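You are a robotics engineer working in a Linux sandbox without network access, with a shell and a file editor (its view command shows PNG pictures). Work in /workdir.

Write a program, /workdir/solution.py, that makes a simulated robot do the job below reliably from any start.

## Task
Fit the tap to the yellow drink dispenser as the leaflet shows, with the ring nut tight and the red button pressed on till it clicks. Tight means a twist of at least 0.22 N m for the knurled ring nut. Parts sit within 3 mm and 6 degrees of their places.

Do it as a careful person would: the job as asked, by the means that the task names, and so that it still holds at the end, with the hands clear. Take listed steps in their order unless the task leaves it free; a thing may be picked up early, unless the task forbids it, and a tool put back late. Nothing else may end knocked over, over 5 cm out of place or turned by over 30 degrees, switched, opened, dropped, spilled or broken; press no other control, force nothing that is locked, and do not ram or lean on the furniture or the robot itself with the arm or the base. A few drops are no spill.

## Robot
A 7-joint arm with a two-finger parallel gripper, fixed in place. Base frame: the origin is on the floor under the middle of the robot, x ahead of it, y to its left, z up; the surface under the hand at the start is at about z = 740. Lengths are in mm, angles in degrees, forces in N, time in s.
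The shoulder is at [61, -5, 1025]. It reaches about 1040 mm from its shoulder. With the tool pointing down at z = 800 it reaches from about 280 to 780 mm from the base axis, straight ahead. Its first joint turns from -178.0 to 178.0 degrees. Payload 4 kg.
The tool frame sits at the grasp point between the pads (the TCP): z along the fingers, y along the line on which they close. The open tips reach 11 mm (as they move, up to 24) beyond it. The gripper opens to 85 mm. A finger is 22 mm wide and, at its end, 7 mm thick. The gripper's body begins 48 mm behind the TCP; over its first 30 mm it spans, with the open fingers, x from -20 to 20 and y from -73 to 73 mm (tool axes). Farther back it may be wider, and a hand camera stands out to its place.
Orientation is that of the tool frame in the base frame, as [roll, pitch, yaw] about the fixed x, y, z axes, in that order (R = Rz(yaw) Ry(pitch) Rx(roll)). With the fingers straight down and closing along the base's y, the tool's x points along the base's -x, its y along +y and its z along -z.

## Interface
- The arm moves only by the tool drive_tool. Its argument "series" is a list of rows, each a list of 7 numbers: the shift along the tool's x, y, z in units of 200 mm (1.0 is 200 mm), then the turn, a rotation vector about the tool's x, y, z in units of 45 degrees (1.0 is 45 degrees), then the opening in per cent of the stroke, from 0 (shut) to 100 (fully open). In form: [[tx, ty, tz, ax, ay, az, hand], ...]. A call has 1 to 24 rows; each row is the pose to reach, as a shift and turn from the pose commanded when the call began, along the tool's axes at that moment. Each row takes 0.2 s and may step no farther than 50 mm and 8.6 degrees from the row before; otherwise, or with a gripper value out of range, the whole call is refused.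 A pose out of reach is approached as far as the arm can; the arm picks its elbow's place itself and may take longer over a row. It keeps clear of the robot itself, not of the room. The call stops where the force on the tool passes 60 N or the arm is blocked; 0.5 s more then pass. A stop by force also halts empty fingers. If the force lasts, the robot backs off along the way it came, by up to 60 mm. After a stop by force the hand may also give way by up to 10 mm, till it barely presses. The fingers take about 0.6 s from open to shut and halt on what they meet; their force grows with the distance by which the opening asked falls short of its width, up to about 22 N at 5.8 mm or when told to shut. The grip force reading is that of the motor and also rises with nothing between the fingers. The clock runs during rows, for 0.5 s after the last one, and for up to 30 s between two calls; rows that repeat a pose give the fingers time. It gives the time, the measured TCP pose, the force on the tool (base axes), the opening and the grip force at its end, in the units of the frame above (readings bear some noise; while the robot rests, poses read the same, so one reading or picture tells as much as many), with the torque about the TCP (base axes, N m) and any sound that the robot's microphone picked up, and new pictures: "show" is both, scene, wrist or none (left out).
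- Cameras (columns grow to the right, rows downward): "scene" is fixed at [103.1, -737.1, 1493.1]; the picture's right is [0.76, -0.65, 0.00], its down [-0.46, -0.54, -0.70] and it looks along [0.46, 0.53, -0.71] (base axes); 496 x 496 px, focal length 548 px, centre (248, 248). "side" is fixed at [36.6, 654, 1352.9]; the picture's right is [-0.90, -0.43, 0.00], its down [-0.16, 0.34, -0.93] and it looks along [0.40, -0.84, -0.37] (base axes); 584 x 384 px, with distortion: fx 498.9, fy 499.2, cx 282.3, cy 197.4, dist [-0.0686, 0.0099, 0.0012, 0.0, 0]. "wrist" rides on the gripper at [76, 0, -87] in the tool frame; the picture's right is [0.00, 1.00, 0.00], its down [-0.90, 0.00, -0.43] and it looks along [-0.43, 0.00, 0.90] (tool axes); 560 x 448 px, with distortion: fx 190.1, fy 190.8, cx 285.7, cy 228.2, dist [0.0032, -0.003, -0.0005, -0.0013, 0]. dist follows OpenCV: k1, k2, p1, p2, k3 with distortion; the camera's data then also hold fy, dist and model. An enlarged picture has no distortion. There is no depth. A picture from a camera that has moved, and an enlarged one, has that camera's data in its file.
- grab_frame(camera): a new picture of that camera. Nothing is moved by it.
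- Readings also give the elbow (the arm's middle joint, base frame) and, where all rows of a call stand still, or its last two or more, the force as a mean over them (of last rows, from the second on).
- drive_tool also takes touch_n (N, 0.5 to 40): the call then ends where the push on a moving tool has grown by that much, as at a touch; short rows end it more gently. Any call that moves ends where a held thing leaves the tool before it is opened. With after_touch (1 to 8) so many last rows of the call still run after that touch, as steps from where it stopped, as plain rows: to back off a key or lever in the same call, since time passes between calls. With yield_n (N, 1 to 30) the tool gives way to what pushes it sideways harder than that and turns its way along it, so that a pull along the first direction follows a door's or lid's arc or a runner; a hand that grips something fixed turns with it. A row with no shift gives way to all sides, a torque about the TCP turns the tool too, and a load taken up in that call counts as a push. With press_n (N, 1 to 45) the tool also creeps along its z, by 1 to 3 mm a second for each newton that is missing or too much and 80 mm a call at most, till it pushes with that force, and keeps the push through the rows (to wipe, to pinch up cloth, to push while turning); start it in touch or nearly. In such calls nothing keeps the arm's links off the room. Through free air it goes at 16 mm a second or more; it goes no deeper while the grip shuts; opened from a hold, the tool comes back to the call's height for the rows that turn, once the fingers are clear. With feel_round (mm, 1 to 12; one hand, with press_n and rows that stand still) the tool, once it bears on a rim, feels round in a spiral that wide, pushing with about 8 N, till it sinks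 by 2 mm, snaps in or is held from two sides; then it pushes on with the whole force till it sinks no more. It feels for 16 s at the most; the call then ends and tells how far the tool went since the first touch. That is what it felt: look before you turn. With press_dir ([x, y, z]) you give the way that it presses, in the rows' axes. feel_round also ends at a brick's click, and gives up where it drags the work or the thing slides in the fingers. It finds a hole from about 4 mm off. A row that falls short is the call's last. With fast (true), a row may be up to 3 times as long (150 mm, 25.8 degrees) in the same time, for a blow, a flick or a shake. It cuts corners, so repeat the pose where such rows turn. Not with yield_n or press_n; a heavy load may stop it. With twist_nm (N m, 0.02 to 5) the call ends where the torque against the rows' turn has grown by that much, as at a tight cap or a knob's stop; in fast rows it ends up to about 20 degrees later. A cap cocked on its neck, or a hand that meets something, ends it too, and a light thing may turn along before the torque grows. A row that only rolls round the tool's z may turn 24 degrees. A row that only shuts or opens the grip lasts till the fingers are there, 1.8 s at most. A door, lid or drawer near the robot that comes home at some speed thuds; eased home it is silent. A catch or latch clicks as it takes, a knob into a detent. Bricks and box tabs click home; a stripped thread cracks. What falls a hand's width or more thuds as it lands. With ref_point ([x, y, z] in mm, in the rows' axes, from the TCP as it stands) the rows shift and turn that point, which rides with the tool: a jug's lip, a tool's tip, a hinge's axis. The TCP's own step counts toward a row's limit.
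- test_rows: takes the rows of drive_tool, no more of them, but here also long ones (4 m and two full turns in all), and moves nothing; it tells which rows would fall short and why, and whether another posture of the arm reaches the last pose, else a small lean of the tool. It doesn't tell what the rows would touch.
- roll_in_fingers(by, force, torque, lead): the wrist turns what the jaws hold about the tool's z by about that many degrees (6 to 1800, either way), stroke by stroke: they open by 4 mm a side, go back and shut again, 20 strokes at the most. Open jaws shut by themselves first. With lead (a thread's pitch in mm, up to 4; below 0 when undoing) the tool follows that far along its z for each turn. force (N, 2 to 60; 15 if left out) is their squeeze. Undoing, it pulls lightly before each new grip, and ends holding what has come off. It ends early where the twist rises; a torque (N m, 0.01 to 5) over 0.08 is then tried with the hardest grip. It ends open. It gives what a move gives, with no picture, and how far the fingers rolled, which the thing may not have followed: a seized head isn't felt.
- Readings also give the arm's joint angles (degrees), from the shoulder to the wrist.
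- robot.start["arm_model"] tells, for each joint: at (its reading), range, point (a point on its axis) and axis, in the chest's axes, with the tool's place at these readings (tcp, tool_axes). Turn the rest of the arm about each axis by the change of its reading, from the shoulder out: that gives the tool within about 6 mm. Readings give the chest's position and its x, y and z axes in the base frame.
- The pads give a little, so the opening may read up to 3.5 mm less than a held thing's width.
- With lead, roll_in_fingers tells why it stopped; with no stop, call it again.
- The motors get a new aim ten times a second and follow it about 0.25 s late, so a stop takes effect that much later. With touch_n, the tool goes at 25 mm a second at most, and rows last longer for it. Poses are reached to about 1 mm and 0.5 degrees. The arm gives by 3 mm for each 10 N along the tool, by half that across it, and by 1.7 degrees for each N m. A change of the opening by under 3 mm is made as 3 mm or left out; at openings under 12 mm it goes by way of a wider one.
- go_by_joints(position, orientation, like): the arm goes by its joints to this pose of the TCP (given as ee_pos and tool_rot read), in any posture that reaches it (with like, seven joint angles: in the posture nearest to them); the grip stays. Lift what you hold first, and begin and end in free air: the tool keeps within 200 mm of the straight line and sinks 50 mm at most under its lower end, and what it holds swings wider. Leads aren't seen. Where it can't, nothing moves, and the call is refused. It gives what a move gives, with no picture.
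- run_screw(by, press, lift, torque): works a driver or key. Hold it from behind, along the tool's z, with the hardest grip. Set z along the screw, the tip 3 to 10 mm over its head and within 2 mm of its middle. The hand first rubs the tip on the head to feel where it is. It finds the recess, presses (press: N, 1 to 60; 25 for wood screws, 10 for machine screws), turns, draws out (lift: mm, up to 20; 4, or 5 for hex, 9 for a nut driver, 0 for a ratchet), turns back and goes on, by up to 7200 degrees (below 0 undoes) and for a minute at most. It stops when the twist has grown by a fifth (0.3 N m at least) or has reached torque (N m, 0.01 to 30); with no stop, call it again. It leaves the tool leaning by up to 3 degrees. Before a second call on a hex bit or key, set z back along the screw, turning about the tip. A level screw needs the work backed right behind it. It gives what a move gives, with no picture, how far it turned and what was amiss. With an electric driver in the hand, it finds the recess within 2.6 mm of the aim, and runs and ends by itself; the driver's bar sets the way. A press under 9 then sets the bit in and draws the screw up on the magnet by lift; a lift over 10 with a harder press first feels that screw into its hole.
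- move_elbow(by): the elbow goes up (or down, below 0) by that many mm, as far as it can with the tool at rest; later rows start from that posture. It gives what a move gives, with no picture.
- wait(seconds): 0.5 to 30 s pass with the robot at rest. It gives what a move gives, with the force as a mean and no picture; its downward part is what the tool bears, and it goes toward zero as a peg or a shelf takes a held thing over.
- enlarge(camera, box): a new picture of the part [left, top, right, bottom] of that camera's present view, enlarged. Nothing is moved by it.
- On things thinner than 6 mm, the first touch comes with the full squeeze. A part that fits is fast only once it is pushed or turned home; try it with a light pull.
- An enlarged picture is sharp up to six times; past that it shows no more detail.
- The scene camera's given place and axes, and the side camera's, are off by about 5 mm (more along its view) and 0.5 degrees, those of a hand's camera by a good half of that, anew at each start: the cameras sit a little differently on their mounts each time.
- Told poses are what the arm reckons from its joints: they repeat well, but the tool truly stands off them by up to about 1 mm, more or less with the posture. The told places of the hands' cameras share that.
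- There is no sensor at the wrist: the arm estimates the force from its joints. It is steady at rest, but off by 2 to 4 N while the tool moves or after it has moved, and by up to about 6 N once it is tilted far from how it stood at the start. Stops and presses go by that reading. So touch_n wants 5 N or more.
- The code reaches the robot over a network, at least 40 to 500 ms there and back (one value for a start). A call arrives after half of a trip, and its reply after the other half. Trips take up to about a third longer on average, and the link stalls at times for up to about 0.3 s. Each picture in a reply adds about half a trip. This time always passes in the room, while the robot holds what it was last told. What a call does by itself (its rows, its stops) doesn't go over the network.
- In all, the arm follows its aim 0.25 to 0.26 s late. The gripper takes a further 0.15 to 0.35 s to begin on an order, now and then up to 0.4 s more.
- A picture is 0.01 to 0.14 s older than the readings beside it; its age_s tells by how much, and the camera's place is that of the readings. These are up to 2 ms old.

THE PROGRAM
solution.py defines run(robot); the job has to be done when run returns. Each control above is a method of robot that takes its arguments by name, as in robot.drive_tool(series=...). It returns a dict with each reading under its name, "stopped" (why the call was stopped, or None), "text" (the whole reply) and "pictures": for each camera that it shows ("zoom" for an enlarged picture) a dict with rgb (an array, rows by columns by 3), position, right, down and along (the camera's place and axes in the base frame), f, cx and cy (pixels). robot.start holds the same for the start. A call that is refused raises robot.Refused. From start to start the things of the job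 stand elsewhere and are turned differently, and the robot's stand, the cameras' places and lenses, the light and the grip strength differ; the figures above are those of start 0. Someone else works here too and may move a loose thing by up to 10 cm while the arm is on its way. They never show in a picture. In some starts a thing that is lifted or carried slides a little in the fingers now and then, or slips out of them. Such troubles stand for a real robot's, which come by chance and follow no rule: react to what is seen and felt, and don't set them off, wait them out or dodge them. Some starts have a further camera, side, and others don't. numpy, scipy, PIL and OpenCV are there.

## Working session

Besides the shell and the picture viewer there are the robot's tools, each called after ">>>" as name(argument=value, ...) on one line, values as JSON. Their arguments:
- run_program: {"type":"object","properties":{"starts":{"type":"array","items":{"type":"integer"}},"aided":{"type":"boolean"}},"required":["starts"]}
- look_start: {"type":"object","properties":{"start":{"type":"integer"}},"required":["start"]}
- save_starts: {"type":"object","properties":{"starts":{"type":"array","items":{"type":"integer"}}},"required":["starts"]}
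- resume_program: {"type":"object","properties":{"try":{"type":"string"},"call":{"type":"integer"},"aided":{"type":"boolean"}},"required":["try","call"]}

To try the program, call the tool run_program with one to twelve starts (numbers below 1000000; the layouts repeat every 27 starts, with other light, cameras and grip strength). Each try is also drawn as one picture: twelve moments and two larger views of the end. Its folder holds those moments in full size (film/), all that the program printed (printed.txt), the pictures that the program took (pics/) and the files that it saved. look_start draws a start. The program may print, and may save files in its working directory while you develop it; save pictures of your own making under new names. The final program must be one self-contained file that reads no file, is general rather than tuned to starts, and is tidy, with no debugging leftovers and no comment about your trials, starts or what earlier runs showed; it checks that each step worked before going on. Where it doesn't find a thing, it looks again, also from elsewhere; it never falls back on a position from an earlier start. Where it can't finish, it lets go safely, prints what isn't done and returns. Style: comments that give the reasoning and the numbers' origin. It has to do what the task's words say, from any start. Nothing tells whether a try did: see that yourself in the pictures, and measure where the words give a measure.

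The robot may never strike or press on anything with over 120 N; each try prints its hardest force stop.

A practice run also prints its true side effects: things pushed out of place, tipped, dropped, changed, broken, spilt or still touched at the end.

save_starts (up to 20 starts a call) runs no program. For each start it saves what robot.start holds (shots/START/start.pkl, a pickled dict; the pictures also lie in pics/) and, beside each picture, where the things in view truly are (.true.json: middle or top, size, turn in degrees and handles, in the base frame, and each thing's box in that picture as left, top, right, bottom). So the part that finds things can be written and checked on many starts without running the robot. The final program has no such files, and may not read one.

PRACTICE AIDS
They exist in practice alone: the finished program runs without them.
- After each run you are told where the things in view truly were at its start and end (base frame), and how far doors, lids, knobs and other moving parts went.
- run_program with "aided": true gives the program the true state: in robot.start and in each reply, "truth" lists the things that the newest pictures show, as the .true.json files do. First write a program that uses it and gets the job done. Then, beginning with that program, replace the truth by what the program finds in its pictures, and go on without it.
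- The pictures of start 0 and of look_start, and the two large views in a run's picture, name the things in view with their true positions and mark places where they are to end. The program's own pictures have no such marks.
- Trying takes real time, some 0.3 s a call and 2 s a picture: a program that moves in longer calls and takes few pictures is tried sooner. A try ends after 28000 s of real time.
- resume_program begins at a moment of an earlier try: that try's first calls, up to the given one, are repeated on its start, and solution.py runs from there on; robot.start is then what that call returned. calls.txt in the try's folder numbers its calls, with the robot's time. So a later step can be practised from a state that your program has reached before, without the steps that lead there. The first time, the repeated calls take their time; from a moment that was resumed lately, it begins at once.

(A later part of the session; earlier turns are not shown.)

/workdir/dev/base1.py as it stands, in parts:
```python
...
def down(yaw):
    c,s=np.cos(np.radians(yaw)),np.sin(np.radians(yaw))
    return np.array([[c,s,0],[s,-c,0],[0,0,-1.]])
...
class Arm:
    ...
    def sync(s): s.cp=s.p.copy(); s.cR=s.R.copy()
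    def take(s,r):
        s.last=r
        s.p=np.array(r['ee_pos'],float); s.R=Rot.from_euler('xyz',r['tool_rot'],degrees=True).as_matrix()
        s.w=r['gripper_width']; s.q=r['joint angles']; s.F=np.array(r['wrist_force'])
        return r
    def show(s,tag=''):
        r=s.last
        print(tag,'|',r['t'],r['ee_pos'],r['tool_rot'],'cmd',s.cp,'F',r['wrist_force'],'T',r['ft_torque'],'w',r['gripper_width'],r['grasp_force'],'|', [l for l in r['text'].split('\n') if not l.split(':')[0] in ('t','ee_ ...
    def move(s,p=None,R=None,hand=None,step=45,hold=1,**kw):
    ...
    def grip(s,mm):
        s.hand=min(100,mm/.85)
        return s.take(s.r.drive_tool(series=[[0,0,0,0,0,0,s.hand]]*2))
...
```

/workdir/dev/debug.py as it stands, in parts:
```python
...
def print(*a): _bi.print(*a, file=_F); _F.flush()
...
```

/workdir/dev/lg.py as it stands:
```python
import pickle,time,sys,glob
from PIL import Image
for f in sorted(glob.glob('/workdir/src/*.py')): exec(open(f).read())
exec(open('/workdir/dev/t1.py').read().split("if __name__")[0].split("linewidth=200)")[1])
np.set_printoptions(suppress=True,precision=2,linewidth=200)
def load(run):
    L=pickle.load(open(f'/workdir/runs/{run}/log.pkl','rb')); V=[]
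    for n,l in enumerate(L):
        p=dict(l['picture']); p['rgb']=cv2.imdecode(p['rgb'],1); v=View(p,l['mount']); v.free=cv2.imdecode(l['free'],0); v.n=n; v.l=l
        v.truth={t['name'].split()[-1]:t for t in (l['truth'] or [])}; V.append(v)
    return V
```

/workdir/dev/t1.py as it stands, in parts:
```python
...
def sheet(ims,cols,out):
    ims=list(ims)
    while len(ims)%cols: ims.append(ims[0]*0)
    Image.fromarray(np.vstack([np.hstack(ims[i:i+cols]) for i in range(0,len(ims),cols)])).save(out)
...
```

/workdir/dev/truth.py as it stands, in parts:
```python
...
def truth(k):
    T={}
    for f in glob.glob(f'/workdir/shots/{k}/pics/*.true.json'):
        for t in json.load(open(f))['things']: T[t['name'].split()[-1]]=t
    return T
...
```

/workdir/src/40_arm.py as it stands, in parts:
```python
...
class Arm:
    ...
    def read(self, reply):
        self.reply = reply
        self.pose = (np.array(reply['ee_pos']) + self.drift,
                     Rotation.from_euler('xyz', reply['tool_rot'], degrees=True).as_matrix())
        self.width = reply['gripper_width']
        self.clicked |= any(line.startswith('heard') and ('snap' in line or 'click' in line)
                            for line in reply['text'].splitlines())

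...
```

```bash
cd /workdir && cut -c1-200 runs/017_start0/trace.txt | awk '/> place seal/{f=1} f' | head -70
```

```text
  > place seal #51
      #52 drive 18 105.5 [529.7, -222.2, 973.9] [179.8, 1.2, -22.6] F [-0.1, 2.7, -0.8] Tz 0.02 w 32.4 3.5 j7 5.1
  > inspect seal #52
    fit 18 seal 0.81 [ 530.25 -222.43  952.93] tilt 0.2 yaw 116.2
  < inspect True [ 1.56 -0.27 21.46] axis [-0.03  0.   -1.  ] x [-0.72 -0.7   0.02]
  > measure_stub #54
    fit 19 stub 0.85 [ 587.42 -247.17  940.  ] tilt 0.0 yaw -47.0
  < measure_stub True [ 587.42 -247.17  940.  ] -47.0 
      #55 drive 3 108.4 [586.5, -246.9, 967.1] [179.9, 1.5, -22.7] F [1.2, 2.2, -1.2] Tz -0.01 w 32.4 3.5 j7 5.0
      #56 drive 2 109.6 [586.3, -246.8, 967.4] [179.9, 1.4, -22.7] F [1.2, 2.1, -1.1] Tz 0.0 w 32.4 3.5 j7 5.0
      #57 drive 2 110.8 [587.1, -246.9, 966.4] [179.9, 1.5, -22.7] F [1.0, 2.0, -1.3] Tz -0.02 w 32.4 2.8 j7 5.0
  > inspect seal #57
    fit 20 seal 0.71 [ 587.81 -247.06  945.35] tilt 0.1 yaw 116.1
  < inspect True [ 1.52 -0.21 21.44] axis [-0.03  0.   -1.  ] x [-0.72 -0.7   0.02]
      #59 drive 2 112.8 [587.0, -247.1, 964.6] [179.9, 1.5, -22.7] F [0.7, 1.8, -0.2] Tz 0.0 w 32.4 2.6 j7 5.0
      #60 drive 20 115.9 [587.2, -247.4, 936.3] [179.9, 1.6, -22.7] F [1.9, 0.6, -0.6] Tz 0.22 w 34.8 9.0 j7 5.1 stopped in row 12: the force on the tool changed by as much as was asked; the commanded
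      #61 drive 5 117.7 [586.6, -246.7, 967.8] [179.9, 1.5, -22.7] F [0.9, 2.1, -1.7] Tz 0.1 w 34.8 9.3 j7 5.0
      #62 drive 7 119.9 [528.8, -222.0, 973.1] [179.9, 1.5, -22.6] F [-0.3, 1.6, -1.2] Tz 0.11 w 34.8 8.9 j7 5.3
  > inspect seal #62
    fit 21 seal 0.79 [ 530.03 -222.38  952.55] tilt 3.6 yaw 114.1
  < inspect True [ 2.08 -0.34 20.82] axis [-0.09  0.   -1.  ] x [-0.71 -0.7   0.06]
  > measure_stub #64
    fit 22 stub 0.82 [ 586.61 -246.87  940.  ] tilt 0.0 yaw -47.0
  < measure_stub True [ 586.61 -246.87  940.  ] -47.3 
      #65 drive 3 122.9 [586.0, -245.9, 967.1] [179.8, 4.9, -23.1] F [-1.3, 1.7, -1.1] Tz 0.18 w 34.8 9.7 j7 4.3
      #66 drive 2 124.2 [586.7, -246.6, 966.8] [179.8, 5.0, -23.1] F [-1.4, 1.8, -1.6] Tz 0.2 w 34.8 9.0 j7 4.3
      #67 drive 2 125.3 [586.0, -247.3, 966.7] [179.8, 4.9, -23.1] F [-0.8, 1.8, -1.9] Tz 0.15 w 34.8 9.0 j7 4.4
      #68 drive 2 126.6 [586.7, -246.5, 966.9] [179.8, 5.0, -23.1] F [-0.8, 1.4, -2.2] Tz 0.17 w 34.8 9.0 j7 4.3
  > inspect seal #68
    fit 23 seal 0.76 [ 586.58 -246.19  945.85] tilt 0.0 yaw 113.7
  < inspect True [ 2.09 -0.3  21.01] axis [-0.09  0.   -1.  ] x [-0.71 -0.7   0.06]
      #70 drive 2 128.7 [586.0, -247.5, 964.6] [179.8, 5.0, -23.1] F [-0.2, 1.6, -1.6] Tz 0.1 w 34.8 9.5 j7 4.4
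      #71 drive 2 129.9 [586.8, -246.3, 963.6] [179.8, 5.0, -23.1] F [-0.4, 1.6, -0.5] Tz 0.06 w 34.8 9.3 j7 4.3
      #72 drive 2 131.1 [586.8, -248.1, 963.4] [179.8, 5.0, -23.1] F [0.1, 1.3, -0.8] Tz 0.07 w 34.8 9.2 j7 4.5
      #73 drive 2 132.3 [586.8, -246.7, 964.7] [179.8, 4.9, -23.1] F [-0.1, 0.7, -1.3] Tz 0.05 w 34.8 9.5 j7 4.3
      #74 drive 20 135.5 [587.2, -247.3, 936.1] [179.8, 5.0, -23.1] F [0.5, 1.4, -2.9] Tz 0.07 w 34.8 8.8 j7 4.5 stopped in row 12: the force on the tool changed by as much as was asked; the commanded
      #75 drive 5 137.3 [586.2, -247.5, 967.6] [179.9, 5.4, -23.1] F [-0.1, 0.9, -2.7] Tz -0.01 w 34.8 9.4 j7 4.5
      #76 drive 7 139.5 [529.1, -222.8, 974.3] [179.9, 5.4, -23.1] F [-0.3, 2.8, -2.1] Tz 0.09 w 34.8 9.0 j7 4.8
  > inspect seal #76
    fit 24 seal 0.78 [ 529.29 -222.77  953.35] tilt 0.3 yaw 113.7
  < inspect True [ 2.29 -0.25 20.87] axis [-0.1   0.   -0.99] x [-0.71 -0.7   0.07]
  > measure_stub #78
    fit 25 stub 0.78 [ 585.82 -246.48  940.  ] tilt 0.0 yaw -47.3
  < measure_stub True [ 585.82 -246.48  940.  ] -47.3 
      #79 drive 3 142.5 [585.0, -246.3, 967.7] [179.6, 5.7, -23.1] F [-0.9, 1.6, -1.0] Tz 0.02 w 34.8 8.9 j7 4.3
      #80 drive 2 143.8 [585.6, -246.6, 966.4] [179.6, 5.8, -23.1] F [-0.5, 1.1, -1.1] Tz -0.05 w 34.8 9.2 j7 4.3
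  > inspect seal #80
    fit 26 seal 0.76 [ 585.45 -246.24  945.73] tilt 0.3 yaw 113.7
  < inspect True [ 2.12 -0.26 21.09] axis [-0.1   0.   -0.99] x [-0.71 -0.7   0.07]
      #82 drive 2 145.7 [585.7, -246.5, 964.3] [179.6, 5.8, -23.1] F [-0.2, 1.5, -0.4] Tz -0.01 w 34.8 9.4 j7 4.3
      #83 drive 2 146.9 [586.2, -247.2, 963.2] [-179.9, 5.6, -23.1] F [-1.3, 2.1, -1.0] Tz -0.11 w 34.8 8.9 j7 4.5
      #84 drive 2 148.1 [585.9, -246.9, 964.4] [-179.9, 5.6, -23.1] F [-1.3, 2.5, -2.0] Tz -0.13 w 34.8 9.5 j7 4.5
      #85 drive 20 150.8 [586.6, -247.2, 941.8] [-179.9, 5.6, -23.1] F [-0.4, 1.8, -0.2] Tz 0.06 w 34.8 9.5 j7 4.6 stopped in row 9: the force on the tool changed by as much as was asked; the commande
      #86 drive 4 152.4 [585.3, -246.6, 967.1] [179.6, 5.7, -23.1] F [-0.3, 1.4, -1.9] Tz -0.04 w 34.8 9.2 j7 4.3
      #87 drive 7 154.6 [528.3, -222.3, 973.1] [179.6, 5.8, -23.1] F [-1.2, 2.3, -0.7] Tz 0.0 w 34.8 8.9 j7 4.6
  > inspect seal #87
    fit 27 seal 0.78 [ 528.14 -222.57  952.13] tilt 0.9 yaw 113.7
  < inspect True [ 2.33 -0.2  20.87] axis [-0.12  0.   -0.99] x [-0.71 -0.7   0.08]
  > measure_stub #89
    fit 28 stub 0.77 [ 584.8  -246.69  940.  ] tilt 0.0 yaw -47.3
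  < measure_stub True [ 584.8  -246.69  940.  ] -47.5 
      #90 drive 3 157.7 [584.1, -246.2, 967.0] [179.4, 6.6, -23.1] F [-1.6, 1.5, -1.3] Tz 0.18 w 34.8 9.2 j7 4.3
      #91 drive 2 158.8 [584.9, -246.8, 967.0] [179.4, 6.7, -23.0] F [-1.8, 2.1, -0.7] Tz 0.15 w 34.8 9.4 j7 4.3
  > inspect seal #91
    fit 29 seal 0.77 [ 584.56 -246.43  946.04] tilt 0.4 yaw 113.8
  < inspect True [ 2.43 -0.37 20.88] axis [-0.12  0.   -0.99] x [-0.71 -0.7   0.08]
      #93 drive 2 160.8 [584.9, -246.9, 963.8] [180.0, 7.0, -23.5] F [0.6, 1.6, -0.5] Tz 0.17 w 34.8 8.7 j7 4.1
      #94 drive 20 165.8 [585.6, -247.1, 911.3] [179.9, 6.6, -23.5] F [0.4, 2.0, 1.4] Tz 0.33 w 34.8 9.1 j7 4.3 stopped in row 20: the force on the tool changed by as much as was asked; the commanded 
      #95 drive 7 168.1 [584.9, -247.2, 966.8] [179.6, 7.1, -23.0] F [0.5, 2.6, -2.6] Tz 0.08 w 34.8 8.3 j7 4.4
  < place False
```

```bash
cd /workdir && cut -c1-200 runs/017_start6/trace.txt | awk '/> fit_part valve/{f=1} f' | grep -v '^    fit' | head -70
```

```text
  > fit_part valve stem #252
  > survey #252
      #253 drive 11 379.4 [527.5, -436.5, 1040.5] [180.0, -0.1, -127.2] F [0.0, 1.0, -1.2] Tz -0.01 w 85.3 0.0 j7 -75.7
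      #255 drive 8 382.4 [327.0, -369.4, 1040.7] [179.8, 0.0, -135.2] F [0.3, 0.2, -1.0] Tz 0.08 w 85.3 0.0 j7 -64.3
      #257 drive 8 385.3 [454.9, -228.0, 1041.3] [179.9, -0.2, -111.1] F [-1.2, 0.4, 0.4] Tz -0.01 w 85.3 0.1 j7 -67.9
      #259 drive 8 388.3 [630.9, -291.7, 1040.7] [-179.9, 0.1, -111.2] F [-0.9, -0.3, -0.3] Tz -0.15 w 85.3 0.1 j7 -76.7
      #261 drive 11 392.1 [389.7, -549.2, 1041.0] [-179.9, 0.0, -143.3] F [0.7, 1.6, -0.5] Tz -0.03 w 85.3 0.1 j7 -76.5
  < {'button': [512.6, -415.4, 749.2], 'holder': [520.2, -452.3, 741.2], 'valve stem': [418.1, -548.1, 741.2]}
  > pick valve stem #262
  > choose_grasp valve stem #262
  < choose_grasp (32, 0)
      #263 drive 20 399.1 [415.4, -548.5, 1031.0] [179.5, -0.3, 8.2] F [0.9, 0.3, 0.1] Tz 0.04 w 27.3 0.0 j7 69.0
      #264 drive 5 400.6 [419.0, -547.9, 1029.4] [179.4, -0.3, 32.1] F [0.4, 0.6, -0.3] Tz 0.1 w 27.3 0.0 j7 91.9
      #265 drive 20 407.4 [419.7, -548.1, 875.3] [179.8, 0.0, 32.1] F [0.2, 0.3, 0.7] Tz 0.12 w 27.3 0.0 j7 95.8
      #266 drive 4 409.1 [419.8, -548.2, 852.2] [-180.0, 0.0, 32.0] F [-1.5, 1.2, -1.5] Tz 0.21 w 27.3 0.1 j7 96.0
  > choose_grasp valve stem #268
  < choose_grasp (32, 0)
      #269 drive 3 411.7 [419.7, -548.5, 805.8] [-180.0, 0.0, 32.0] F [-2.0, 0.7, -0.6] Tz 0.24 w 27.3 0.0 j7 96.4
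      #270 drive 2 412.7 [419.7, -548.7, 807.5] [179.9, 0.0, 32.0] F [-1.5, 1.1, -0.3] Tz 0.15 w 27.3 0.0 j7 96.4
      #271 drive 2 413.6 [418.8, -548.5, 806.6] [179.9, 0.0, 32.0] F [-1.9, 0.6, 1.0] Tz 0.1 w 27.3 0.1 j7 96.5
      #272 drive 2 414.6 [419.1, -547.5, 806.6] [179.9, 0.0, 32.1] F [-1.2, 1.5, 0.3] Tz 0.18 w 27.3 0.0 j7 96.4
      #273 drive 5 416.2 [418.7, -547.4, 797.5] [179.9, 0.0, 32.0] F [-0.9, 0.4, 0.1] Tz 0.06 w 27.3 0.0 j7 96.5
      #274 drive 2 417.6 [418.7, -547.5, 797.7] [179.9, 0.0, 32.0] F [-1.0, 0.4, 0.3] Tz 0.04 w 14.8 41.4 j7 96.5
      #275 drive 3 418.8 [418.3, -547.9, 812.1] [179.9, 0.0, 32.0] F [0.3, 1.4, -1.3] Tz -0.37 w 14.8 41.7 j7 96.3
      #276 drive 6 420.7 [418.4, -548.4, 1029.0] [179.6, 0.1, 32.2] F [-0.8, 0.5, 0.6] Tz -0.05 w 14.8 41.6 j7 92.3
  > inspect valve stem #276
  < inspect True [-0.22  0.13 56.91] axis [-0.  0. -1.] x [ 0.85  0.53 -0.  ]
  < pick True
  > place valve stem #277
      #278 drive 13 424.2 [503.5, -272.6, 1029.7] [180.0, 0.0, -7.7] F [-0.8, 1.4, -0.7] Tz -0.01 w 0.0 30.3 j7 34.0 heard: thud stopped in row 9: the held thing left the tool; the commanded pose is n
  > inspect valve stem #278
  < inspect False
  < place False
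Traceback (most recent call last):
  File "solution.py", line 1150, in run
    try: _run(r)
         ~~~~^^^
  File "solution.py", line 1071, in run
    job.fit_part(part)
    ~~~~~~~~~~~~^^^^^^
  File "solution.py", line 1132, in g
    try: r = f(self, *a, **k)
             ~^^^^^^^^^^^^^^^
  File "solution.py", line 1052, in fit_part
    raise Trouble('place failed')
<run_path>.Trouble: place failed
```

```bash
cd /workdir && cat > /tmp/a.py <<'E'
exec(open('/workdir/dev/lg.py').read())
V=load('017_start0')
ims=[]
for n in (17,18,20,21,23,29):
    v=V[n]; t=v.truth.get('seal'); print(n,v.l['width'],v.l['pose'][0],t and (t['centre'],t['size'],t.get('foot_top_z')))
    ims.append(cv2.resize(v.rgb.astype(np.uint8),(560,448)))
sheet(ims,3,'/tmp/o.png')
print(V[18].truth['seal'])
E
python /tmp/a.py; grep -n 'inspect True' runs/017_start[146]/trace.txt | cut -c1-140
```

```text
17 32.4 [ 433.19 -383.11 1028.2 ] ([434.0, -384.0, 1009.0], [36.0, 36.0, 8.0], [1005.0, 1013.0])
18 32.4 [ 529.15 -222.18  974.41] ([530.0, -223.0, 955.0], [36.0, 36.0, 8.0], [950.0, 959.0])
20 32.4 [ 586.85 -246.84  966.82] ([587.0, -248.0, 947.0], [36.0, 36.0, 8.0], [943.0, 952.0])
21 34.8 [ 528.5  -222.07  973.42] ([529.0, -223.0, 954.0], [36.0, 36.0, 8.0], [949.0, 959.0])
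23 34.8 [ 586.27 -246.3   966.96] ([586.0, -247.0, 948.0], [36.0, 36.0, 8.0], [944.0, 952.0])
29 34.8 [ 584.52 -246.58  967.07] ([584.0, -247.0, 948.0], [36.0, 36.0, 8.0], [944.0, 952.0])
{'name': 'tap seal', 'centre': [530.0, -223.0, 955.0], 'size': [36.0, 36.0, 8.0], 'yaw': -130.0, 'tilt': 1, 'foot_top_z': [950.0, 959.0]}
runs/017_start1/trace.txt:83:  < inspect True [ 1.34 -0.13 22.37] axis [-0.02 -0.   -1.  ] x [-1.   -0.07  0.02]
runs/017_start1/trace.txt:89:  < inspect True [ 1.78 -0.16 21.55] axis [-0.02 -0.   -1.  ] x [-1.   -0.07  0.02]
runs/017_start1/trace.txt:99:  < inspect True [ 1.5   0.02 21.98] axis [-0.02 -0.   -1.  ] x [-1.   -0.07  0.02]
runs/017_start1/trace.txt:109:  < inspect True [ 2.26 -0.21 21.02] axis [-0.04 -0.   -1.  ] x [-1.   -0.07  0.04]
runs/017_start1/trace.txt:119:  < inspect True [ 1.76 -0.28 21.52] axis [-0.04 -0.   -1.  ] x [-1.   -0.07  0.04]
runs/017_start1/trace.txt:163:  < inspect True [-0.76 -0.19 27.34] axis [-0.01  0.   -1.  ] x [-1.   -0.02  0.01]
runs/017_start1/trace.txt:169:  < inspect True [-0.66 -0.11 26.95] axis [-0.01  0.   -1.  ] x [-1.   -0.02  0.  ]
runs/017_start1/trace.txt:176:  < inspect True [-0.86 -0.08 27.08] axis [-0.01  0.   -1.  ] x [-1.   -0.02  0.01]
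runs/017_start1/trace.txt:218:  < inspect True [-0.76 -0.06 26.16] axis [ 0.01 -0.   -1.  ] x [-1.    0.07 -0.01]
runs/017_start1/trace.txt:224:  < inspect True [-0.8  -0.01 25.69] axis [-0.01 -0.   -1.  ] x [-1.    0.07  0.01]
runs/017_start1/trace.txt:234:  < inspect True [-0.92 -0.09 25.72] axis [ 0. -0. -1.] x [-1.    0.07 -0.  ]
runs/017_start1/trace.txt:433:  < inspect True [ 0.65  0.   56.25] axis [-0.01 -0.   -1.  ] x [ 0.99 -0.14 -0.01]
runs/017_start1/trace.txt:443:  < inspect True [ 1.52  0.34 53.47] axis [ 0.03 -0.   -1.  ] x [ 0.99 -0.14  0.03]
runs/017_start1/trace.txt:452:  < inspect True [ 0.25  0.19 56.18] axis [ 0. -0. -1.] x [ 0.99 -0.14  0.  ]
runs/017_start1/trace.txt:497:  < inspect True [-0.13 -0.08 32.26] axis [-0. -0. -1.] x [-0.98 -0.21  0.  ]
runs/017_start1/trace.txt:503:  < inspect True [ 0.04 -0.01 31.88] axis [-0.04 -0.   -1.  ] x [-0.98 -0.21  0.04]
runs/017_start1/trace.txt:513:  < inspect True [-0.18 -0.11 31.81] axis [-0. -0. -1.] x [-0.98 -0.21  0.  ]
runs/017_start4/trace.txt:94:  < inspect True [ 0.09  0.27 24.07] axis [ 0.  0. -1.] x [0.99 0.14 0.  ]
runs/017_start4/trace.txt:100:  < inspect True [-0.01  0.   24.65] axis [ 0.01  0.   -1.  ] x [0.99 0.14 0.01]
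runs/017_start4/trace.txt:110:  < inspect True [-0.04 -0.01 24.67] axis [ 0.01  0.   -1.  ] x [0.99 0.14 0.01]
runs/017_start4/trace.txt:157:  < inspect True [-0.18 -0.02 27.32] axis [ 0.02  0.   -1.  ] x [1.   0.01 0.02]
runs/017_start4/trace.txt:163:  < inspect True [-0.03 -0.02 27.59] axis [ 0.02  0.   -1.  ] x [1.   0.01 0.02]
runs/017_start4/trace.txt:171:  < inspect True [-0.03 -0.1  27.5 ] axis [ 0.02  0.   -1.  ] x [1.   0.01 0.02]
runs/017_start4/trace.txt:213:  < inspect True [ 0.94 -0.01 25.59] axis [-0.19 -0.   -0.98] x [-0.7   0.7   0.14]
runs/017_start4/trace.txt:220:  < inspect True [ 1.48 -0.02 25.08] axis [-0.21 -0.   -0.98] x [-0.7   0.7   0.15]
runs/017_start4/trace.txt:228:  < inspect True [ 0.95  0.26 25.82] axis [-0.2  -0.   -0.98] x [-0.7   0.7   0.14]
runs/017_start4/trace.txt:433:  < inspect True [-0.36  0.31 57.8 ] axis [-0.01 -0.   -1.  ] x [ 1. -0. -0.]
runs/017_start4/trace.txt:439:  < inspect True [ 0.52  0.13 56.78] axis [-0. -0. -1.] x [ 1. -0. -0.]
runs/017_start4/trace.txt:449:  < inspect True [-0.56  0.24 58.09] axis [-0.01 -0.   -1.  ] x [ 1.   -0.   -0.01]
runs/017_start4/trace.txt:496:  < inspect True [-0.26  0.23 32.11] axis [ 0.01  0.   -1.  ] x [0.96 0.28 0.01]
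runs/017_start4/trace.txt:502:  < inspect True [ 0.02  0.23 32.39] axis [-0.04  0.   -1.  ] x [ 0.96  0.28 -0.04]
runs/017_start4/trace.txt:511:  < inspect True [-0.16  0.03 32.29] axis [ 0.  0. -1.] x [0.96 0.28 0.  ]
runs/017_start6/trace.txt:105:  < inspect True [ 0.49  0.09 23.32] axis [-0. -0. -1.] x [ 0.77  0.64 -0.  ]
runs/017_start6/trace.txt:111:  < inspect True [ 0.32  0.06 23.34] axis [-0. -0. -1.] x [ 0.77  0.64 -0.  ]
runs/017_start6/trace.txt:121:  < inspect True [ 0.24  0.05 23.37] axis [-0. -0. -1.] x [ 0.77  0.64 -0.  ]
runs/017_start6/trace.txt:169:  < inspect True [-0.31  0.15 27.48] axis [ 0.01 -0.   -1.  ] x [ 1.   -0.01  0.01]
runs/017_start6/trace.txt:175:  < inspect True [-0.65  0.18 27.09] axis [ 0.03 -0.   -1.  ] x [ 0.99 -0.13  0.03]
runs/017_start6/trace.txt:183:  < inspect True [-0.67  0.23 27.08] axis [ 0.03 -0.   -1.  ] x [ 0.99 -0.13  0.03]
runs/017_start6/trace.txt:220:  < inspect True [-0.37  0.26 26.84] axis [-0.  0. -1.] x [-0.81 -0.59  0.  ]
runs/017_start6/trace.txt:226:  < inspect True [-0.47  0.09 26.62] axis [-0.01  0.   -1.  ] x [-0.81 -0.59  0.  ]
runs/017_start6/trace.txt:236:  < inspect True [-0.53  0.16 26.66] axis [-0.01  0.   -1.  ] x [-0.81 -0.59  0.01]
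runs/017_start6/trace.txt:422:  < inspect True [-0.22  0.13 56.91] axis [-0.  0. -1.] x [ 0.85  0.53 -0.  ]
```

View /tmp/o.png

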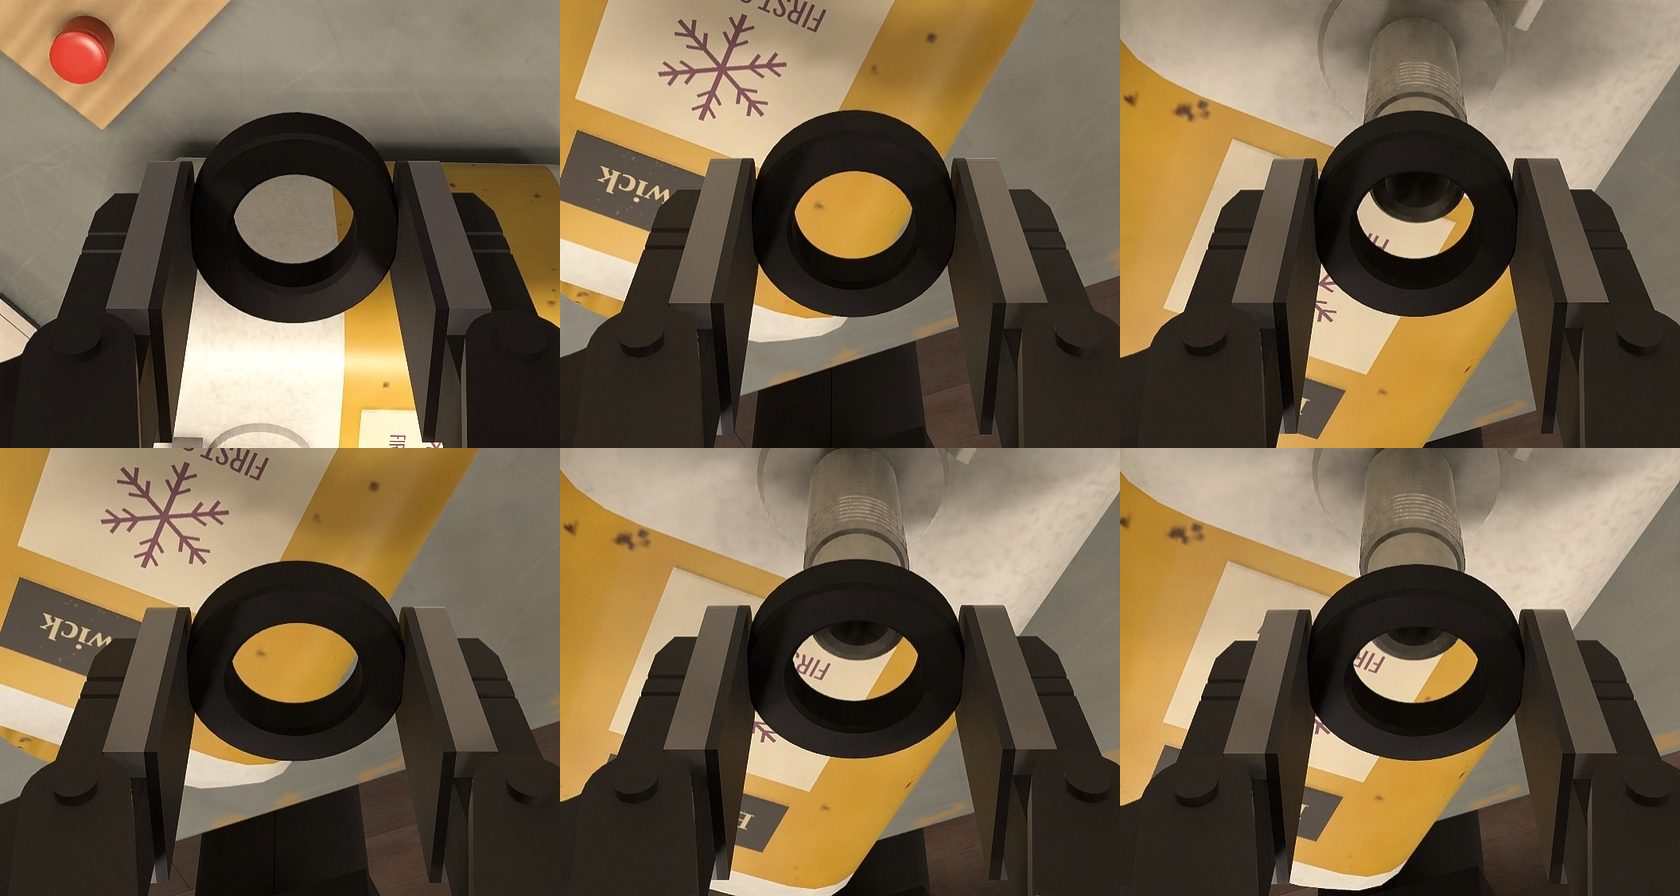

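```bash
cd /workdir && cat > tools/tz.py <<'E'
import sys,re
for run in sys.argv[1:]:
    print('==',run); on=False; row=[]
    for l in open(f'/workdir/runs/{run}/trace.txt'):
        if '> tighten' in l: on=True
        if not on: continue
        m=re.search(r'#(\d+) drive (\d+) \S+ \[(.*?)\] \[(.*?)\] F \[(.*?)\] Tz (\S+) w (\S+)',l)
        if m:
            p=eval(m[3]); F=eval(m[5]); w=float(m[7])
            if w<40: row.append('%d:%.2f/%.0f'%(eval(m[4])[2],float(m[6]),F[2])+('!' if 'stopped' in l else '')); last=(p,w)
        if '< measure_stub' in l or '< tighten' in l:
            if row: print('  ',' '.join(row),last); row=[]
            print(l.rstrip())
        if '< tighten' in l:
            on=False
E
python tools/tz.py 017_start1 017_start4 017_start6; python - <<'E'
import pickle
s=pickle.load(open('/workdir/shots/0/start.pkl','rb')); 
for k,v in s['arm_model'].items(): print(k,v)
E
grep -v '^    fit' runs/017_start1/trace.txt | awk '/> place button/{f=1} f' | cut -c1-190 | tail -32
```

```text
== 017_start1
  < measure_stub True [ 243.39 -325.92  941.1 ] 119.2
   84:0.04/-0 84:0.03/12 68:0.04/14 52:0.06/12 36:-0.07/13 20:-0.03/10 4:-0.03/12 -11:-0.06/11 -27:0.03/10 -43:0.14/10 -59:0.10/11 -75:0.00/11 -91:0.19/10 -95:0.19/11 -99:0.14/10 -103:0.03/10 -119:0.04/10 -135:-0.05/11 -151:0.06/9 -167:-0.17/8 176:0.10/10 160:0.02/9 144:0.00/9 144:-0.04/0 ((243.2, -326.9, 942.2), 34.7)
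  < measure_stub True [ 243.55 -326.    941.1 ] 119.2
   84:0.19/1 84:0.22/17 68:0.06/17 52:0.26/13 48:0.24/13 44:0.18/14 40:0.08/13 24:0.11/13 8:0.06/14 -7:0.12/14 -23:-0.04/13 -39:0.21/13 -43:0.13/13 -59:0.10/13 -75:0.12/12 -91:-0.09/12 -107:0.00/13 -123:0.04/12 -139:-0.06/13 -155:-0.01/13 -171:-0.07/12 172:0.05/12 156:0.05/12 140:0.09/11 140:0.10/-0 ((243.2, -326.8, 943.3), 34.7)
  < measure_stub True [ 243.17 -326.13  941.1 ] 119.2
   84:-0.05/0 84:-0.10/13 68:0.15/14 52:0.09/14 36:-0.11/12 20:-0.12/11 4:0.14/11 -11:0.08/12 -27:0.07/11 -43:-0.01/10 -59:0.03/10 -75:0.09/10 -91:0.01/10 -107:0.02/10 -123:0.09/10 -139:-0.01/12 -155:0.17/12 -171:0.10/9 172:0.09/8 156:0.05/9 140:-0.05/8 140:0.02/-0 ((243.1, -327.4, 942.6), 34.7)
  < measure_stub True [ 243.08 -326.6   941.1 ] 119.2
   84:-0.02/0 84:-0.08/11 68:0.20/13 64:0.13/13 48:0.08/11 32:0.06/11 16:0.24/11 12:0.15/11 -3:0.10/10 -19:0.03/9 -35:0.03/11 -51:-0.08/11 -67:0.18/10 -71:0.06/11 -87:0.02/12 -103:0.25/10 -107:0.32/10 -111:0.28/10 -115:0.33/10 -118:0.46/7 -123:0.35/8 -126:0.21/10 -130:0.46/11 -134:0.43/7 -139:0.34/9 -143:0.19/4 -147:0.34/8 -146:0.11/0 ((243.6, -327.5, 941.7), 35.1)
  < tighten True
== 017_start4
  < measure_stub True [ 382.58 -433.81  940.33] -75.5
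   91:-0.06/1 91:-0.05/12 75:0.09/12 59:0.00/11 43:0.08/12 27:0.11/10 11:0.22/8 7:0.21/10 3:0.15/8 0:0.10/8 -16:-0.10/10 -32:0.13/9 -48:0.08/9 -64:0.16/10 -80:-0.08/8 -96:-0.04/11 -112:0.08/9 -128:0.16/8 -144:0.11/10 -160:0.12/8 -176:0.21/7 179:0.13/7 163:0.21/8 159:0.32/7 159:0.34/1 ((381.9, -433.4, 941.9), 35.1)
  < measure_stub True [ 382.46 -433.79  940.33] -75.8
   91:0.05/-1 91:0.06/9 75:0.19/12 71:0.32/12 67:0.29/12 63:0.20/11 59:0.26/10 55:0.01/9 39:0.06/12 23:0.03/12 7:0.22/10 3:0.26/9 0:0.11/12 -4:0.11/10 -20:0.14/13 -36:0.01/10 -52:0.18/13 -56:0.05/11 -72:0.20/12 -76:0.16/10 -92:0.10/10 -108:0.22/12 -112:0.15/11 -128:0.12/10 -144:0.15/11 -160:0.23/10 -164:0.09/11 179:0.04/9 163:0.13/10 147:0.13/10 147:0.14/1 ((382.0, -433.7, 943.3), 35.5)
  < measure_stub True [ 382.62 -434.11  940.33] -75.8
   91:0.13/0 91:0.12/10 75:0.08/10 59:0.08/10 43:0.05/10 27:0.01/10 11:0.10/11 -4:0.24/11 -8:0.24/12 -12:0.30/11 -16:0.25/11 -19:0.19/12 -24:0.12/11 -28:0.12/11 -44:0.08/11 -60:0.09/11 -76:0.08/11 -92:0.22/11 -96:0.28/11 -100:0.23/12 -104:0.24/12 -108:0.23/12 -112:0.39/12 -116:0.19/10 -120:0.19/10 -124:0.11/12 -140:0.12/9 -156:0.04/8 -172:0.19/10 -176:0.21/10 179:0.13/9 176:0.11/9 159:0.23/8 159:0.22/0 ((382.6, -433.9, 942.6), 35.1)
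  < measure_stub True [ 382.72 -434.44  940.33] -75.8
   91:0.01/1 91:0.00/10 75:-0.02/11 59:0.02/11 43:0.16/12 28:0.01/14 11:0.23/11 7:0.22/10 3:0.08/10 0:0.33/12 -4:0.18/13 -8:0.20/11 -12:0.07/11 -28:0.23/12 -32:0.22/11 -36:0.10/12 -40:0.16/13 -56:0.13/12 -72:0.07/11 -88:0.09/14 -103:0.34/11 -107:0.44/11 -111:0.35/10 -115:0.51/12 -115:0.17/4 ((381.9, -435.1, 943.0), 35.9)
  < tighten True
== 017_start6
  < measure_stub True [ 547.9  -189.72  941.17] -128.2
   124:0.01/1 123:0.03/10 107:0.13/12 92:-0.06/10 75:0.04/10 59:0.12/11 43:0.05/10 27:-0.09/10 12:-0.20/10 -4:0.10/9 -20:-0.05/8 -36:0.00/9 -52:-0.05/10 -68:0.05/7 -84:0.04/7 -100:0.16/9 -115:-0.06/8 -132:0.01/8 -147:0.03/8 -164:0.04/8 179:0.26/9 179:0.26/1 ((548.7, -189.7, 943.2), 35.1)
  < measure_stub True [ 547.74 -189.98  941.17] -128.2
   124:-0.03/1 123:0.06/9 107:-0.01/10 91:0.08/10 75:0.07/8 59:0.01/9 44:0.04/9 27:-0.04/8 11:0.09/8 -3:-0.10/8 -20:-0.02/8 -36:0.09/8 -52:0.10/7 -67:0.21/6 -72:0.04/8 -88:0.09/9 -104:0.04/8 -120:0.05/8 -135:0.03/8 -151:0.08/9 -168:0.11/8 -168:0.10/0 ((548.8, -189.6, 943.4), 35.6)
  < measure_stub True [ 547.82 -190.14  941.17] -128.2
   123:0.10/0 123:0.01/8 108:0.02/8 91:0.00/7 75:0.04/8 59:0.10/8 44:0.14/8 27:0.17/8 12:0.18/7 8:0.15/8 -8:0.10/8 -24:0.07/5 -39:0.07/8 -56:0.19/8 -60:0.06/8 -76:-0.06/7 -92:0.07/8 -108:-0.02/8 -124:-0.05/8 -140:0.06/7 -156:0.16/6 -172:0.11/5 -172:0.12/-1 ((548.8, -189.6, 943.2), 34.8)
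  < measure_stub True [ 547.75 -189.77  941.17] -128.2
   123:0.02/2 123:0.01/10 107:0.34/9 103:0.13/12 88:0.10/9 83:0.03/10 67:0.24/9 63:-0.01/11 48:0.09/10 32:0.16/8 15:0.05/8 0:0.15/9 -16:0.07/8 -32:-0.07/10 -48:-0.06/9 -63:0.03/6 -79:0.38/11 -83:0.48/8 -87:0.50/10 -91:0.39/9 -91:0.15/1 ((549.3, -189.2, 943.2), 35.1)
  < tighten True
at [15.28, 12.61, 35.42, 78.29, -7.34, 91.38, -160.62]
range [[-175.0, 175.0], [-126.0, 126.0], [-175.0, 175.0], [2.0, 145.0], [-175.0, 175.0], [-117.0, 117.0], [-175.0, 175.0]]
point [[60.0, 0.0, -128.4], [61.4, -5.2, 0.0], [107.4, 0.8, 205.3], [153.8, 18.9, 409.8], [352.6, -44.1, 414.0], [452.6, -78.9, 416.5], [452.7, -78.5, 249.0]]
axis [[0.0, 0.0, 1.0], [-0.2636, 0.9646, 0.0], [-0.2107, -0.0576, -0.9759], [0.3307, 0.9352, -0.1266], [-0.9435, 0.3304, -0.0239], [0.3305, 0.9438, 0.0012], [-0.0002, -0.0012, 1.0]]
slides [False, False, False, False, False, False, False]
tcp [452.7, -78.4, 107.0]
tool_axes [[-1.0, -0.0015, -0.0002], [-0.0015, 1.0, 0.0012], [0.0002, 0.0012, -1.0]]
      #328 drive 2 581.9 [244.6, -327.7, 988.4] [179.9, 3.0, -56.2] F [-0.6, -2.2, 0.1] Tz 0.21 w 26.5 31.5 j7 8.6
  > inspect button #328
  < inspect True [-0.18 -0.11 31.81] axis [-0. -0. -1.] x [-0.98 -0.21  0.  ]
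      #330 drive 2 583.9 [244.3, -326.2, 986.3] [-180.0, 0.3, -55.6] F [-0.7, -2.5, -0.4] Tz 0.14 w 26.5 31.7 j7 9.1
      #331 drive 2 585.0 [244.1, -326.1, 985.2] [-180.0, 0.3, -55.6] F [-0.5, -2.1, -0.9] Tz 0.14 w 26.5 31.8 j7 9.1
      #332 drive 2 586.3 [243.5, -327.4, 985.3] [179.9, -0.2, -55.6] F [-0.3, -2.0, -1.0] Tz 0.01 w 26.5 31.5 j7 9.1
      #333 drive 2 587.5 [244.2, -327.1, 985.9] [-179.8, -0.3, -56.0] F [-0.3, -2.5, -1.0] Tz 0.01 w 26.5 31.4 j7 9.1
      #334 drive 9 590.0 [243.4, -326.5, 966.2] [-179.8, -0.2, -55.9] F [-0.7, -2.5, 0.2] Tz 0.15 w 26.5 31.7 j7 9.6 stopped in row 9: the force on the tool changed by as much as was asked; 
  < place True
  > let_go button #334
      #335 drive 2 591.6 [243.4, -326.5, 966.3] [-179.8, -0.2, -55.9] F [-0.6, -2.8, -0.4] Tz 0.14 w 35.5 0.0 j7 9.6
  < let_go None
  > seated button #335
      #336 drive 3 593.0 [243.5, -326.6, 995.7] [-179.8, -0.2, -55.9] F [-0.5, -2.0, 0.2] Tz -0.04 w 35.5 0.1 j7 8.9
      #337 drive 2 594.9 [243.4, -326.6, 995.7] [-179.8, -0.2, -55.9] F [-0.5, -2.1, 0.2] Tz -0.03 w 70.6 0.1 j7 9.0
      #339 drive 3 596.7 [204.1, -268.5, 995.5] [-179.8, -0.3, -55.9] F [-1.2, -2.6, 0.5] Tz 0.09 w 70.6 0.0 j7 7.5
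  > measure_stub #340
  < measure_stub True [ 244.22 -326.03  941.1 ] 102.0 
  < seated True
  > press_button #340
      #341 drive 3 599.7 [243.9, -326.7, 1000.9] [179.9, 0.4, -55.0] F [-0.6, -2.5, 0.2] Tz 0.19 w 70.6 0.0 j7 9.5
      #342 drive 2 601.4 [243.8, -326.4, 1001.1] [179.9, 0.3, -55.0] F [-0.5, -2.4, 0.0] Tz 0.2 w 0.0 25.8 j7 9.5
      #343 drive 2 602.6 [244.2, -327.1, 987.8] [179.9, 0.3, -55.0] F [-0.4, -1.8, 0.2] Tz 0.23 w 0.0 25.6 j7 9.8
      #344 drive 2 603.9 [243.1, -325.9, 987.5] [-179.9, -0.1, -54.6] F [0.0, -1.2, 0.6] Tz 0.07 w 0.0 25.2 j7 10.5
      #345 drive 2 605.1 [243.4, -325.8, 987.7] [-179.9, -0.1, -54.6] F [0.0, -1.0, 0.5] Tz 0.07 w 0.0 25.6 j7 10.4
      #346 drive 2 606.3 [243.3, -325.8, 987.7] [-179.9, -0.1, -54.6] F [0.0, -1.2, 0.6] Tz 0.07 w 0.0 26.1 j7 10.4
      #347 drive 19 609.5 [244.2, -326.1, 979.7] [-179.9, -0.1, -54.6] F [0.2, -1.7, 2.0] Tz 0.16 w 0.0 21.9 j7 10.6 heard: snap stopped in row 12: the force on the tool changed by as much a
      #348 drive 2 610.8 [242.6, -326.2, 987.7] [179.6, 0.1, -55.1] F [-0.5, -2.2, 1.0] Tz 0.09 w 0.0 26.0 j7 9.5
  < press_button True
  < fit_part None
      #349 drive 2 612.1 [242.9, -326.2, 1028.6] [179.6, 0.0, -55.1] F [-1.0, -2.4, 0.6] Tz 0.11 w 0.0 25.2 j7 8.7
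done True
```

```bash
cd /workdir && ls dev; grep -l twist_nm dev/* runs/*/*.py runs/*/calls.txt 2>/dev/null; for r in 008 009 010 011; do echo == $r; grep -c . runs/${r}_start0/calls.txt; grep -i 'twist\|roll_in' runs/${r}_start0/calls.txt | cut -c1-260 | tail -6; done
```

```text
base0.py
base1.py
debug.py
e1.py
e2.py
e3.py
e4.py
e5.py
e6.py
e7.py
e8.py
lg.py
m1.py
m2.py
m3.py
m4.py
m5.py
meas.py
t1.py
t2.py
t3.py
t4.py
truth.py
== 008
61
50 139.3 s roll_in_fingers
54 186.2 s roll_in_fingers
58 200.7 s roll_in_fingers
== 009
86
50 139.3 s roll_in_fingers
== 010
83
50 139.3 s roll_in_fingers
== 011
188
50 139.3 s roll_in_fingers
```

```bash
cd /workdir && cat dev/base1.py; ls runs/017_start1; sed -n '150,156p' runs/017_start1/calls.txt | cut -c1-250
```

```text
import numpy as np, pickle
from PIL import Image
from scipy.spatial.transform import Rotation as Rot
np.set_printoptions(suppress=True,precision=2,linewidth=200)
def down(yaw):
    c,s=np.cos(np.radians(yaw)),np.sin(np.radians(yaw))
    return np.array([[c,s,0],[s,-c,0],[0,0,-1.]])
def azim(P): return np.degrees(np.arctan2(P[1],P[0]-60))
class Arm:
    def __init__(s,robot):
        s.r=robot; s.take(robot.start); s.hand=100 if s.w>84 else 0; s.log=[]; s.sync()
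    def sync(s): s.cp=s.p.copy(); s.cR=s.R.copy()
    def take(s,r):
        s.last=r
        s.p=np.array(r['ee_pos'],float); s.R=Rot.from_euler('xyz',r['tool_rot'],degrees=True).as_matrix()
        s.w=r['gripper_width']; s.q=r['joint angles']; s.F=np.array(r['wrist_force'])
        return r
    def show(s,tag=''):
        r=s.last
        print(tag,'|',r['t'],r['ee_pos'],r['tool_rot'],'cmd',s.cp,'F',r['wrist_force'],'T',r['ft_torque'],'w',r['gripper_width'],r['grasp_force'],'|', [l for l in r['text'].split('\n') if not l.split(':')[0] in ('t','ee_pos','tool_rot','wrist_force','ft_torque','gripper_width','grasp_force','joint angles','elbow','chest position','chest axes','mean force') and not l.startswith('joints allow')])
    def move(s,p=None,R=None,hand=None,step=45,hold=1,**kw):
        p=s.cp if p is None else np.array(p,float); R=s.cR if R is None else R
        if hand is not None: s.hand=hand
        d=s.cR.T@(p-s.cp); a=Rot.from_matrix(s.cR.T@R).as_rotvec(degrees=True)
        n=int(max(1,np.ceil(np.linalg.norm(d)/step),np.ceil(np.linalg.norm(a)/8.3)))
        n=min(n,24)
        rows=[list(d*k/n/200)+list(a*k/n/45)+[s.hand] for k in range(1,n+1)]
        rows=(rows+[rows[-1]]*hold)[:24]
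        r=s.take(s.r.drive_tool(series=[[float(v) for v in r] for r in rows],**kw))
        s.cp=p.copy(); s.cR=R
        if r['stopped'] or 'press_n' in kw or 'out of reach' in r['text']: s.sync()
        elif abs(s.F[2])<4: s.cp+=.4*(s.p-s.cp)
        return r
    def fine(s,p,R=None):
        for k in range(4):
            s.move(p,R)
            if np.linalg.norm((s.p-p)[:2])<.45: break
    def z(s,z,**kw): return s.move([s.cp[0],s.cp[1],z],**kw)
    def grip(s,mm):
        s.hand=min(100,mm/.85)
        return s.take(s.r.drive_tool(series=[[0,0,0,0,0,0,s.hand]]*2))
    def zoom(s,P,name,half=47,camera='wrist'):
        pic=s.r.grab_frame(camera=camera)['pictures'][camera]
        v=np.array(P)-pic['position']; z=v@pic['along']
        u=pic['cx']+pic['f']*(v@pic['right'])/z; w=pic['cy']+pic['f']*(v@pic['down'])/z
        box=[int(u-half),int(w-half*.8),int(u+half),int(w+half*.8)]
        r=s.r.enlarge(camera=camera,box=box); zp=r['pictures']['zoom']
        Image.fromarray(zp['rgb']).save(f'z_{name}.png')
        s.log.append(dict(name=name,pic=pic,zoom=zp,p=s.p,R=s.R,box=box,q=s.q,w=s.w))
        pickle.dump(s.log,open('log.pkl','wb'))
        return zp
def truth(r):
    return {t['name'].split()[-1]:t for t in r.get('truth',[])}
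def tr(a,*names):
    T=truth(a.r.grab_frame(camera='scene'))
    print('   truth',[(n,T[n]['centre'],T[n]['yaw'],T[n]['tilt'],T[n]['foot_top_z']) for n in names if n in T])
calls.txt
film
film.png
fits0.jpg
fits1.jpg
fits2.jpg
log.pkl
pics
printed.txt
solution.py
trace.txt
150 277.8 s drive_tool
151 279.2 s drive_tool
152 280.6 s drive_tool
153 282.0 s drive_tool
154 283.4 s drive_tool
155 284.6 s drive_tool
156 285.8 s drive_tool
```

```bash
cd /workdir && awk '/> tighten/{f=1} f' runs/017_start4/trace.txt | grep -A6 '< measure_stub' | cut -c1-150 | sed -n '17,32p'
cat > dev/e9.py <<'E'
def rel(a):
    T=truth(a.r.grab_frame(camera='scene')); return T['nut']['yaw'],T['dispenser']['yaw'],(T['nut']['yaw']-T['dispenser']['yaw'])%360
def run(robot):
    a=Arm(robot); a.hand=0; a.show('start')
    P=np.array([382.62,-434.11,937.83]); az=-53.9
    yaw=a.last['tool_rot'][2]
    print(rel(a))
    def go(y,**k):
        R=down(y); d=a.cR.T@(P-a.cp); v=Rot.from_matrix(a.cR.T@R).as_rotvec(degrees=True)
        n=int(np.ceil(np.linalg.norm(v)/k.pop('st',8)))
        rows=[list(d/200)+list(v*i/n/45)+[0] for i in range(1,n+1)]
        r=a.take(robot.drive_tool(series=[[float(x) for x in r] for r in rows],**k))
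        a.cp=P.copy(); a.cR=R
        if r['stopped']: a.sync()
        print(y,r['tool_rot'][2],'Tz',r['ft_torque'][2],'F',r['wrist_force'],r['ee_pos'],r['stopped'],rel(a))
        return r
    a.cp=P.copy()
    y=yaw
    for k in range(4):
        r=go(y-70,twist_nm=0.12); y=r['tool_rot'][2] if r['stopped'] else y-70
        if k==3: break
    a.move(P+[0,0,5]); a.grip(48)
    a.move(P+[0,0,5.7],down(y+145),step=45); a.move(P+[0,0,5.7],down(yaw)); a.grip(0); a.move(P); y=yaw
    for k in range(5):
        r=go(y-60,twist_nm=0.15,st=4); y=r['tool_rot'][2] if r['stopped'] else y-60
        if r['stopped']:
            for j in range(6):
                y-=1; go(y)
        if (yaw-y)%360>215: break
E
cat dev/base1.py dev/e9.py > solution.py
```

```text
  < measure_stub True [ 382.62 -434.11  940.33] -75.8 
      #207 drive 2 340.8 [381.9, -433.9, 943.8] [-179.8, 0.1, 91.4] F [0.1, -0.7, 0.3] Tz 0.12 w 48.8 0.0 j7 128.6
      #208 drive 2 343.1 [381.9, -433.9, 943.9] [-179.9, 0.1, 91.4] F [-0.3, -0.5, 0.4] Tz 0.13 w 35.5 40.8 j7 128.7
      #209 drive 2 344.2 [381.9, -433.9, 943.9] [-179.9, 0.2, 91.4] F [-2.0, 1.2, 9.9] Tz 0.12 w 35.5 41.0 j7 128.7
      #210 drive 3 345.5 [381.8, -433.9, 943.9] [180.0, 0.1, 75.7] F [-2.2, 2.5, 9.6] Tz 0.08 w 35.5 40.5 j7 115.0
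      #211 drive 3 346.9 [381.7, -433.9, 943.8] [179.8, 0.1, 59.8] F [-1.5, 2.7, 10.3] Tz 0.08 w 35.5 40.8 j7 101.1
      #212 drive 3 348.2 [381.6, -433.8, 943.8] [179.9, 0.1, 43.8] F [-3.9, 1.8, 10.2] Tz 0.05 w 35.5 40.7 j7 86.3
--
  < measure_stub True [ 382.72 -434.44  940.33] -75.8 
      #246 drive 2 394.2 [382.0, -434.5, 944.2] [179.9, -0.1, 91.5] F [-0.6, -0.8, 0.4] Tz 0.01 w 48.5 0.1 j7 129.2
      #247 drive 2 396.1 [382.0, -434.6, 944.3] [179.9, -0.1, 91.6] F [-0.6, -1.0, 0.6] Tz 0.01 w 35.9 41.0 j7 129.2
      #248 drive 2 397.2 [382.0, -434.5, 944.3] [179.9, 0.0, 91.5] F [-2.6, 0.9, 10.3] Tz 0.0 w 35.9 40.6 j7 129.2
      #249 drive 3 398.5 [381.9, -434.5, 944.3] [179.9, 0.1, 75.9] F [-1.8, 2.3, 11.3] Tz -0.02 w 35.9 41.4 j7 115.4
      #250 drive 3 399.8 [381.7, -434.4, 944.2] [179.8, 0.1, 59.7] F [-2.9, 3.4, 11.0] Tz 0.02 w 35.9 40.1 j7 101.2
      #251 drive 3 401.1 [381.6, -434.3, 944.1] [179.8, 0.1, 43.8] F [-3.3, 2.5, 12.0] Tz 0.16 w 35.9 41.3 j7 87.2
--
```

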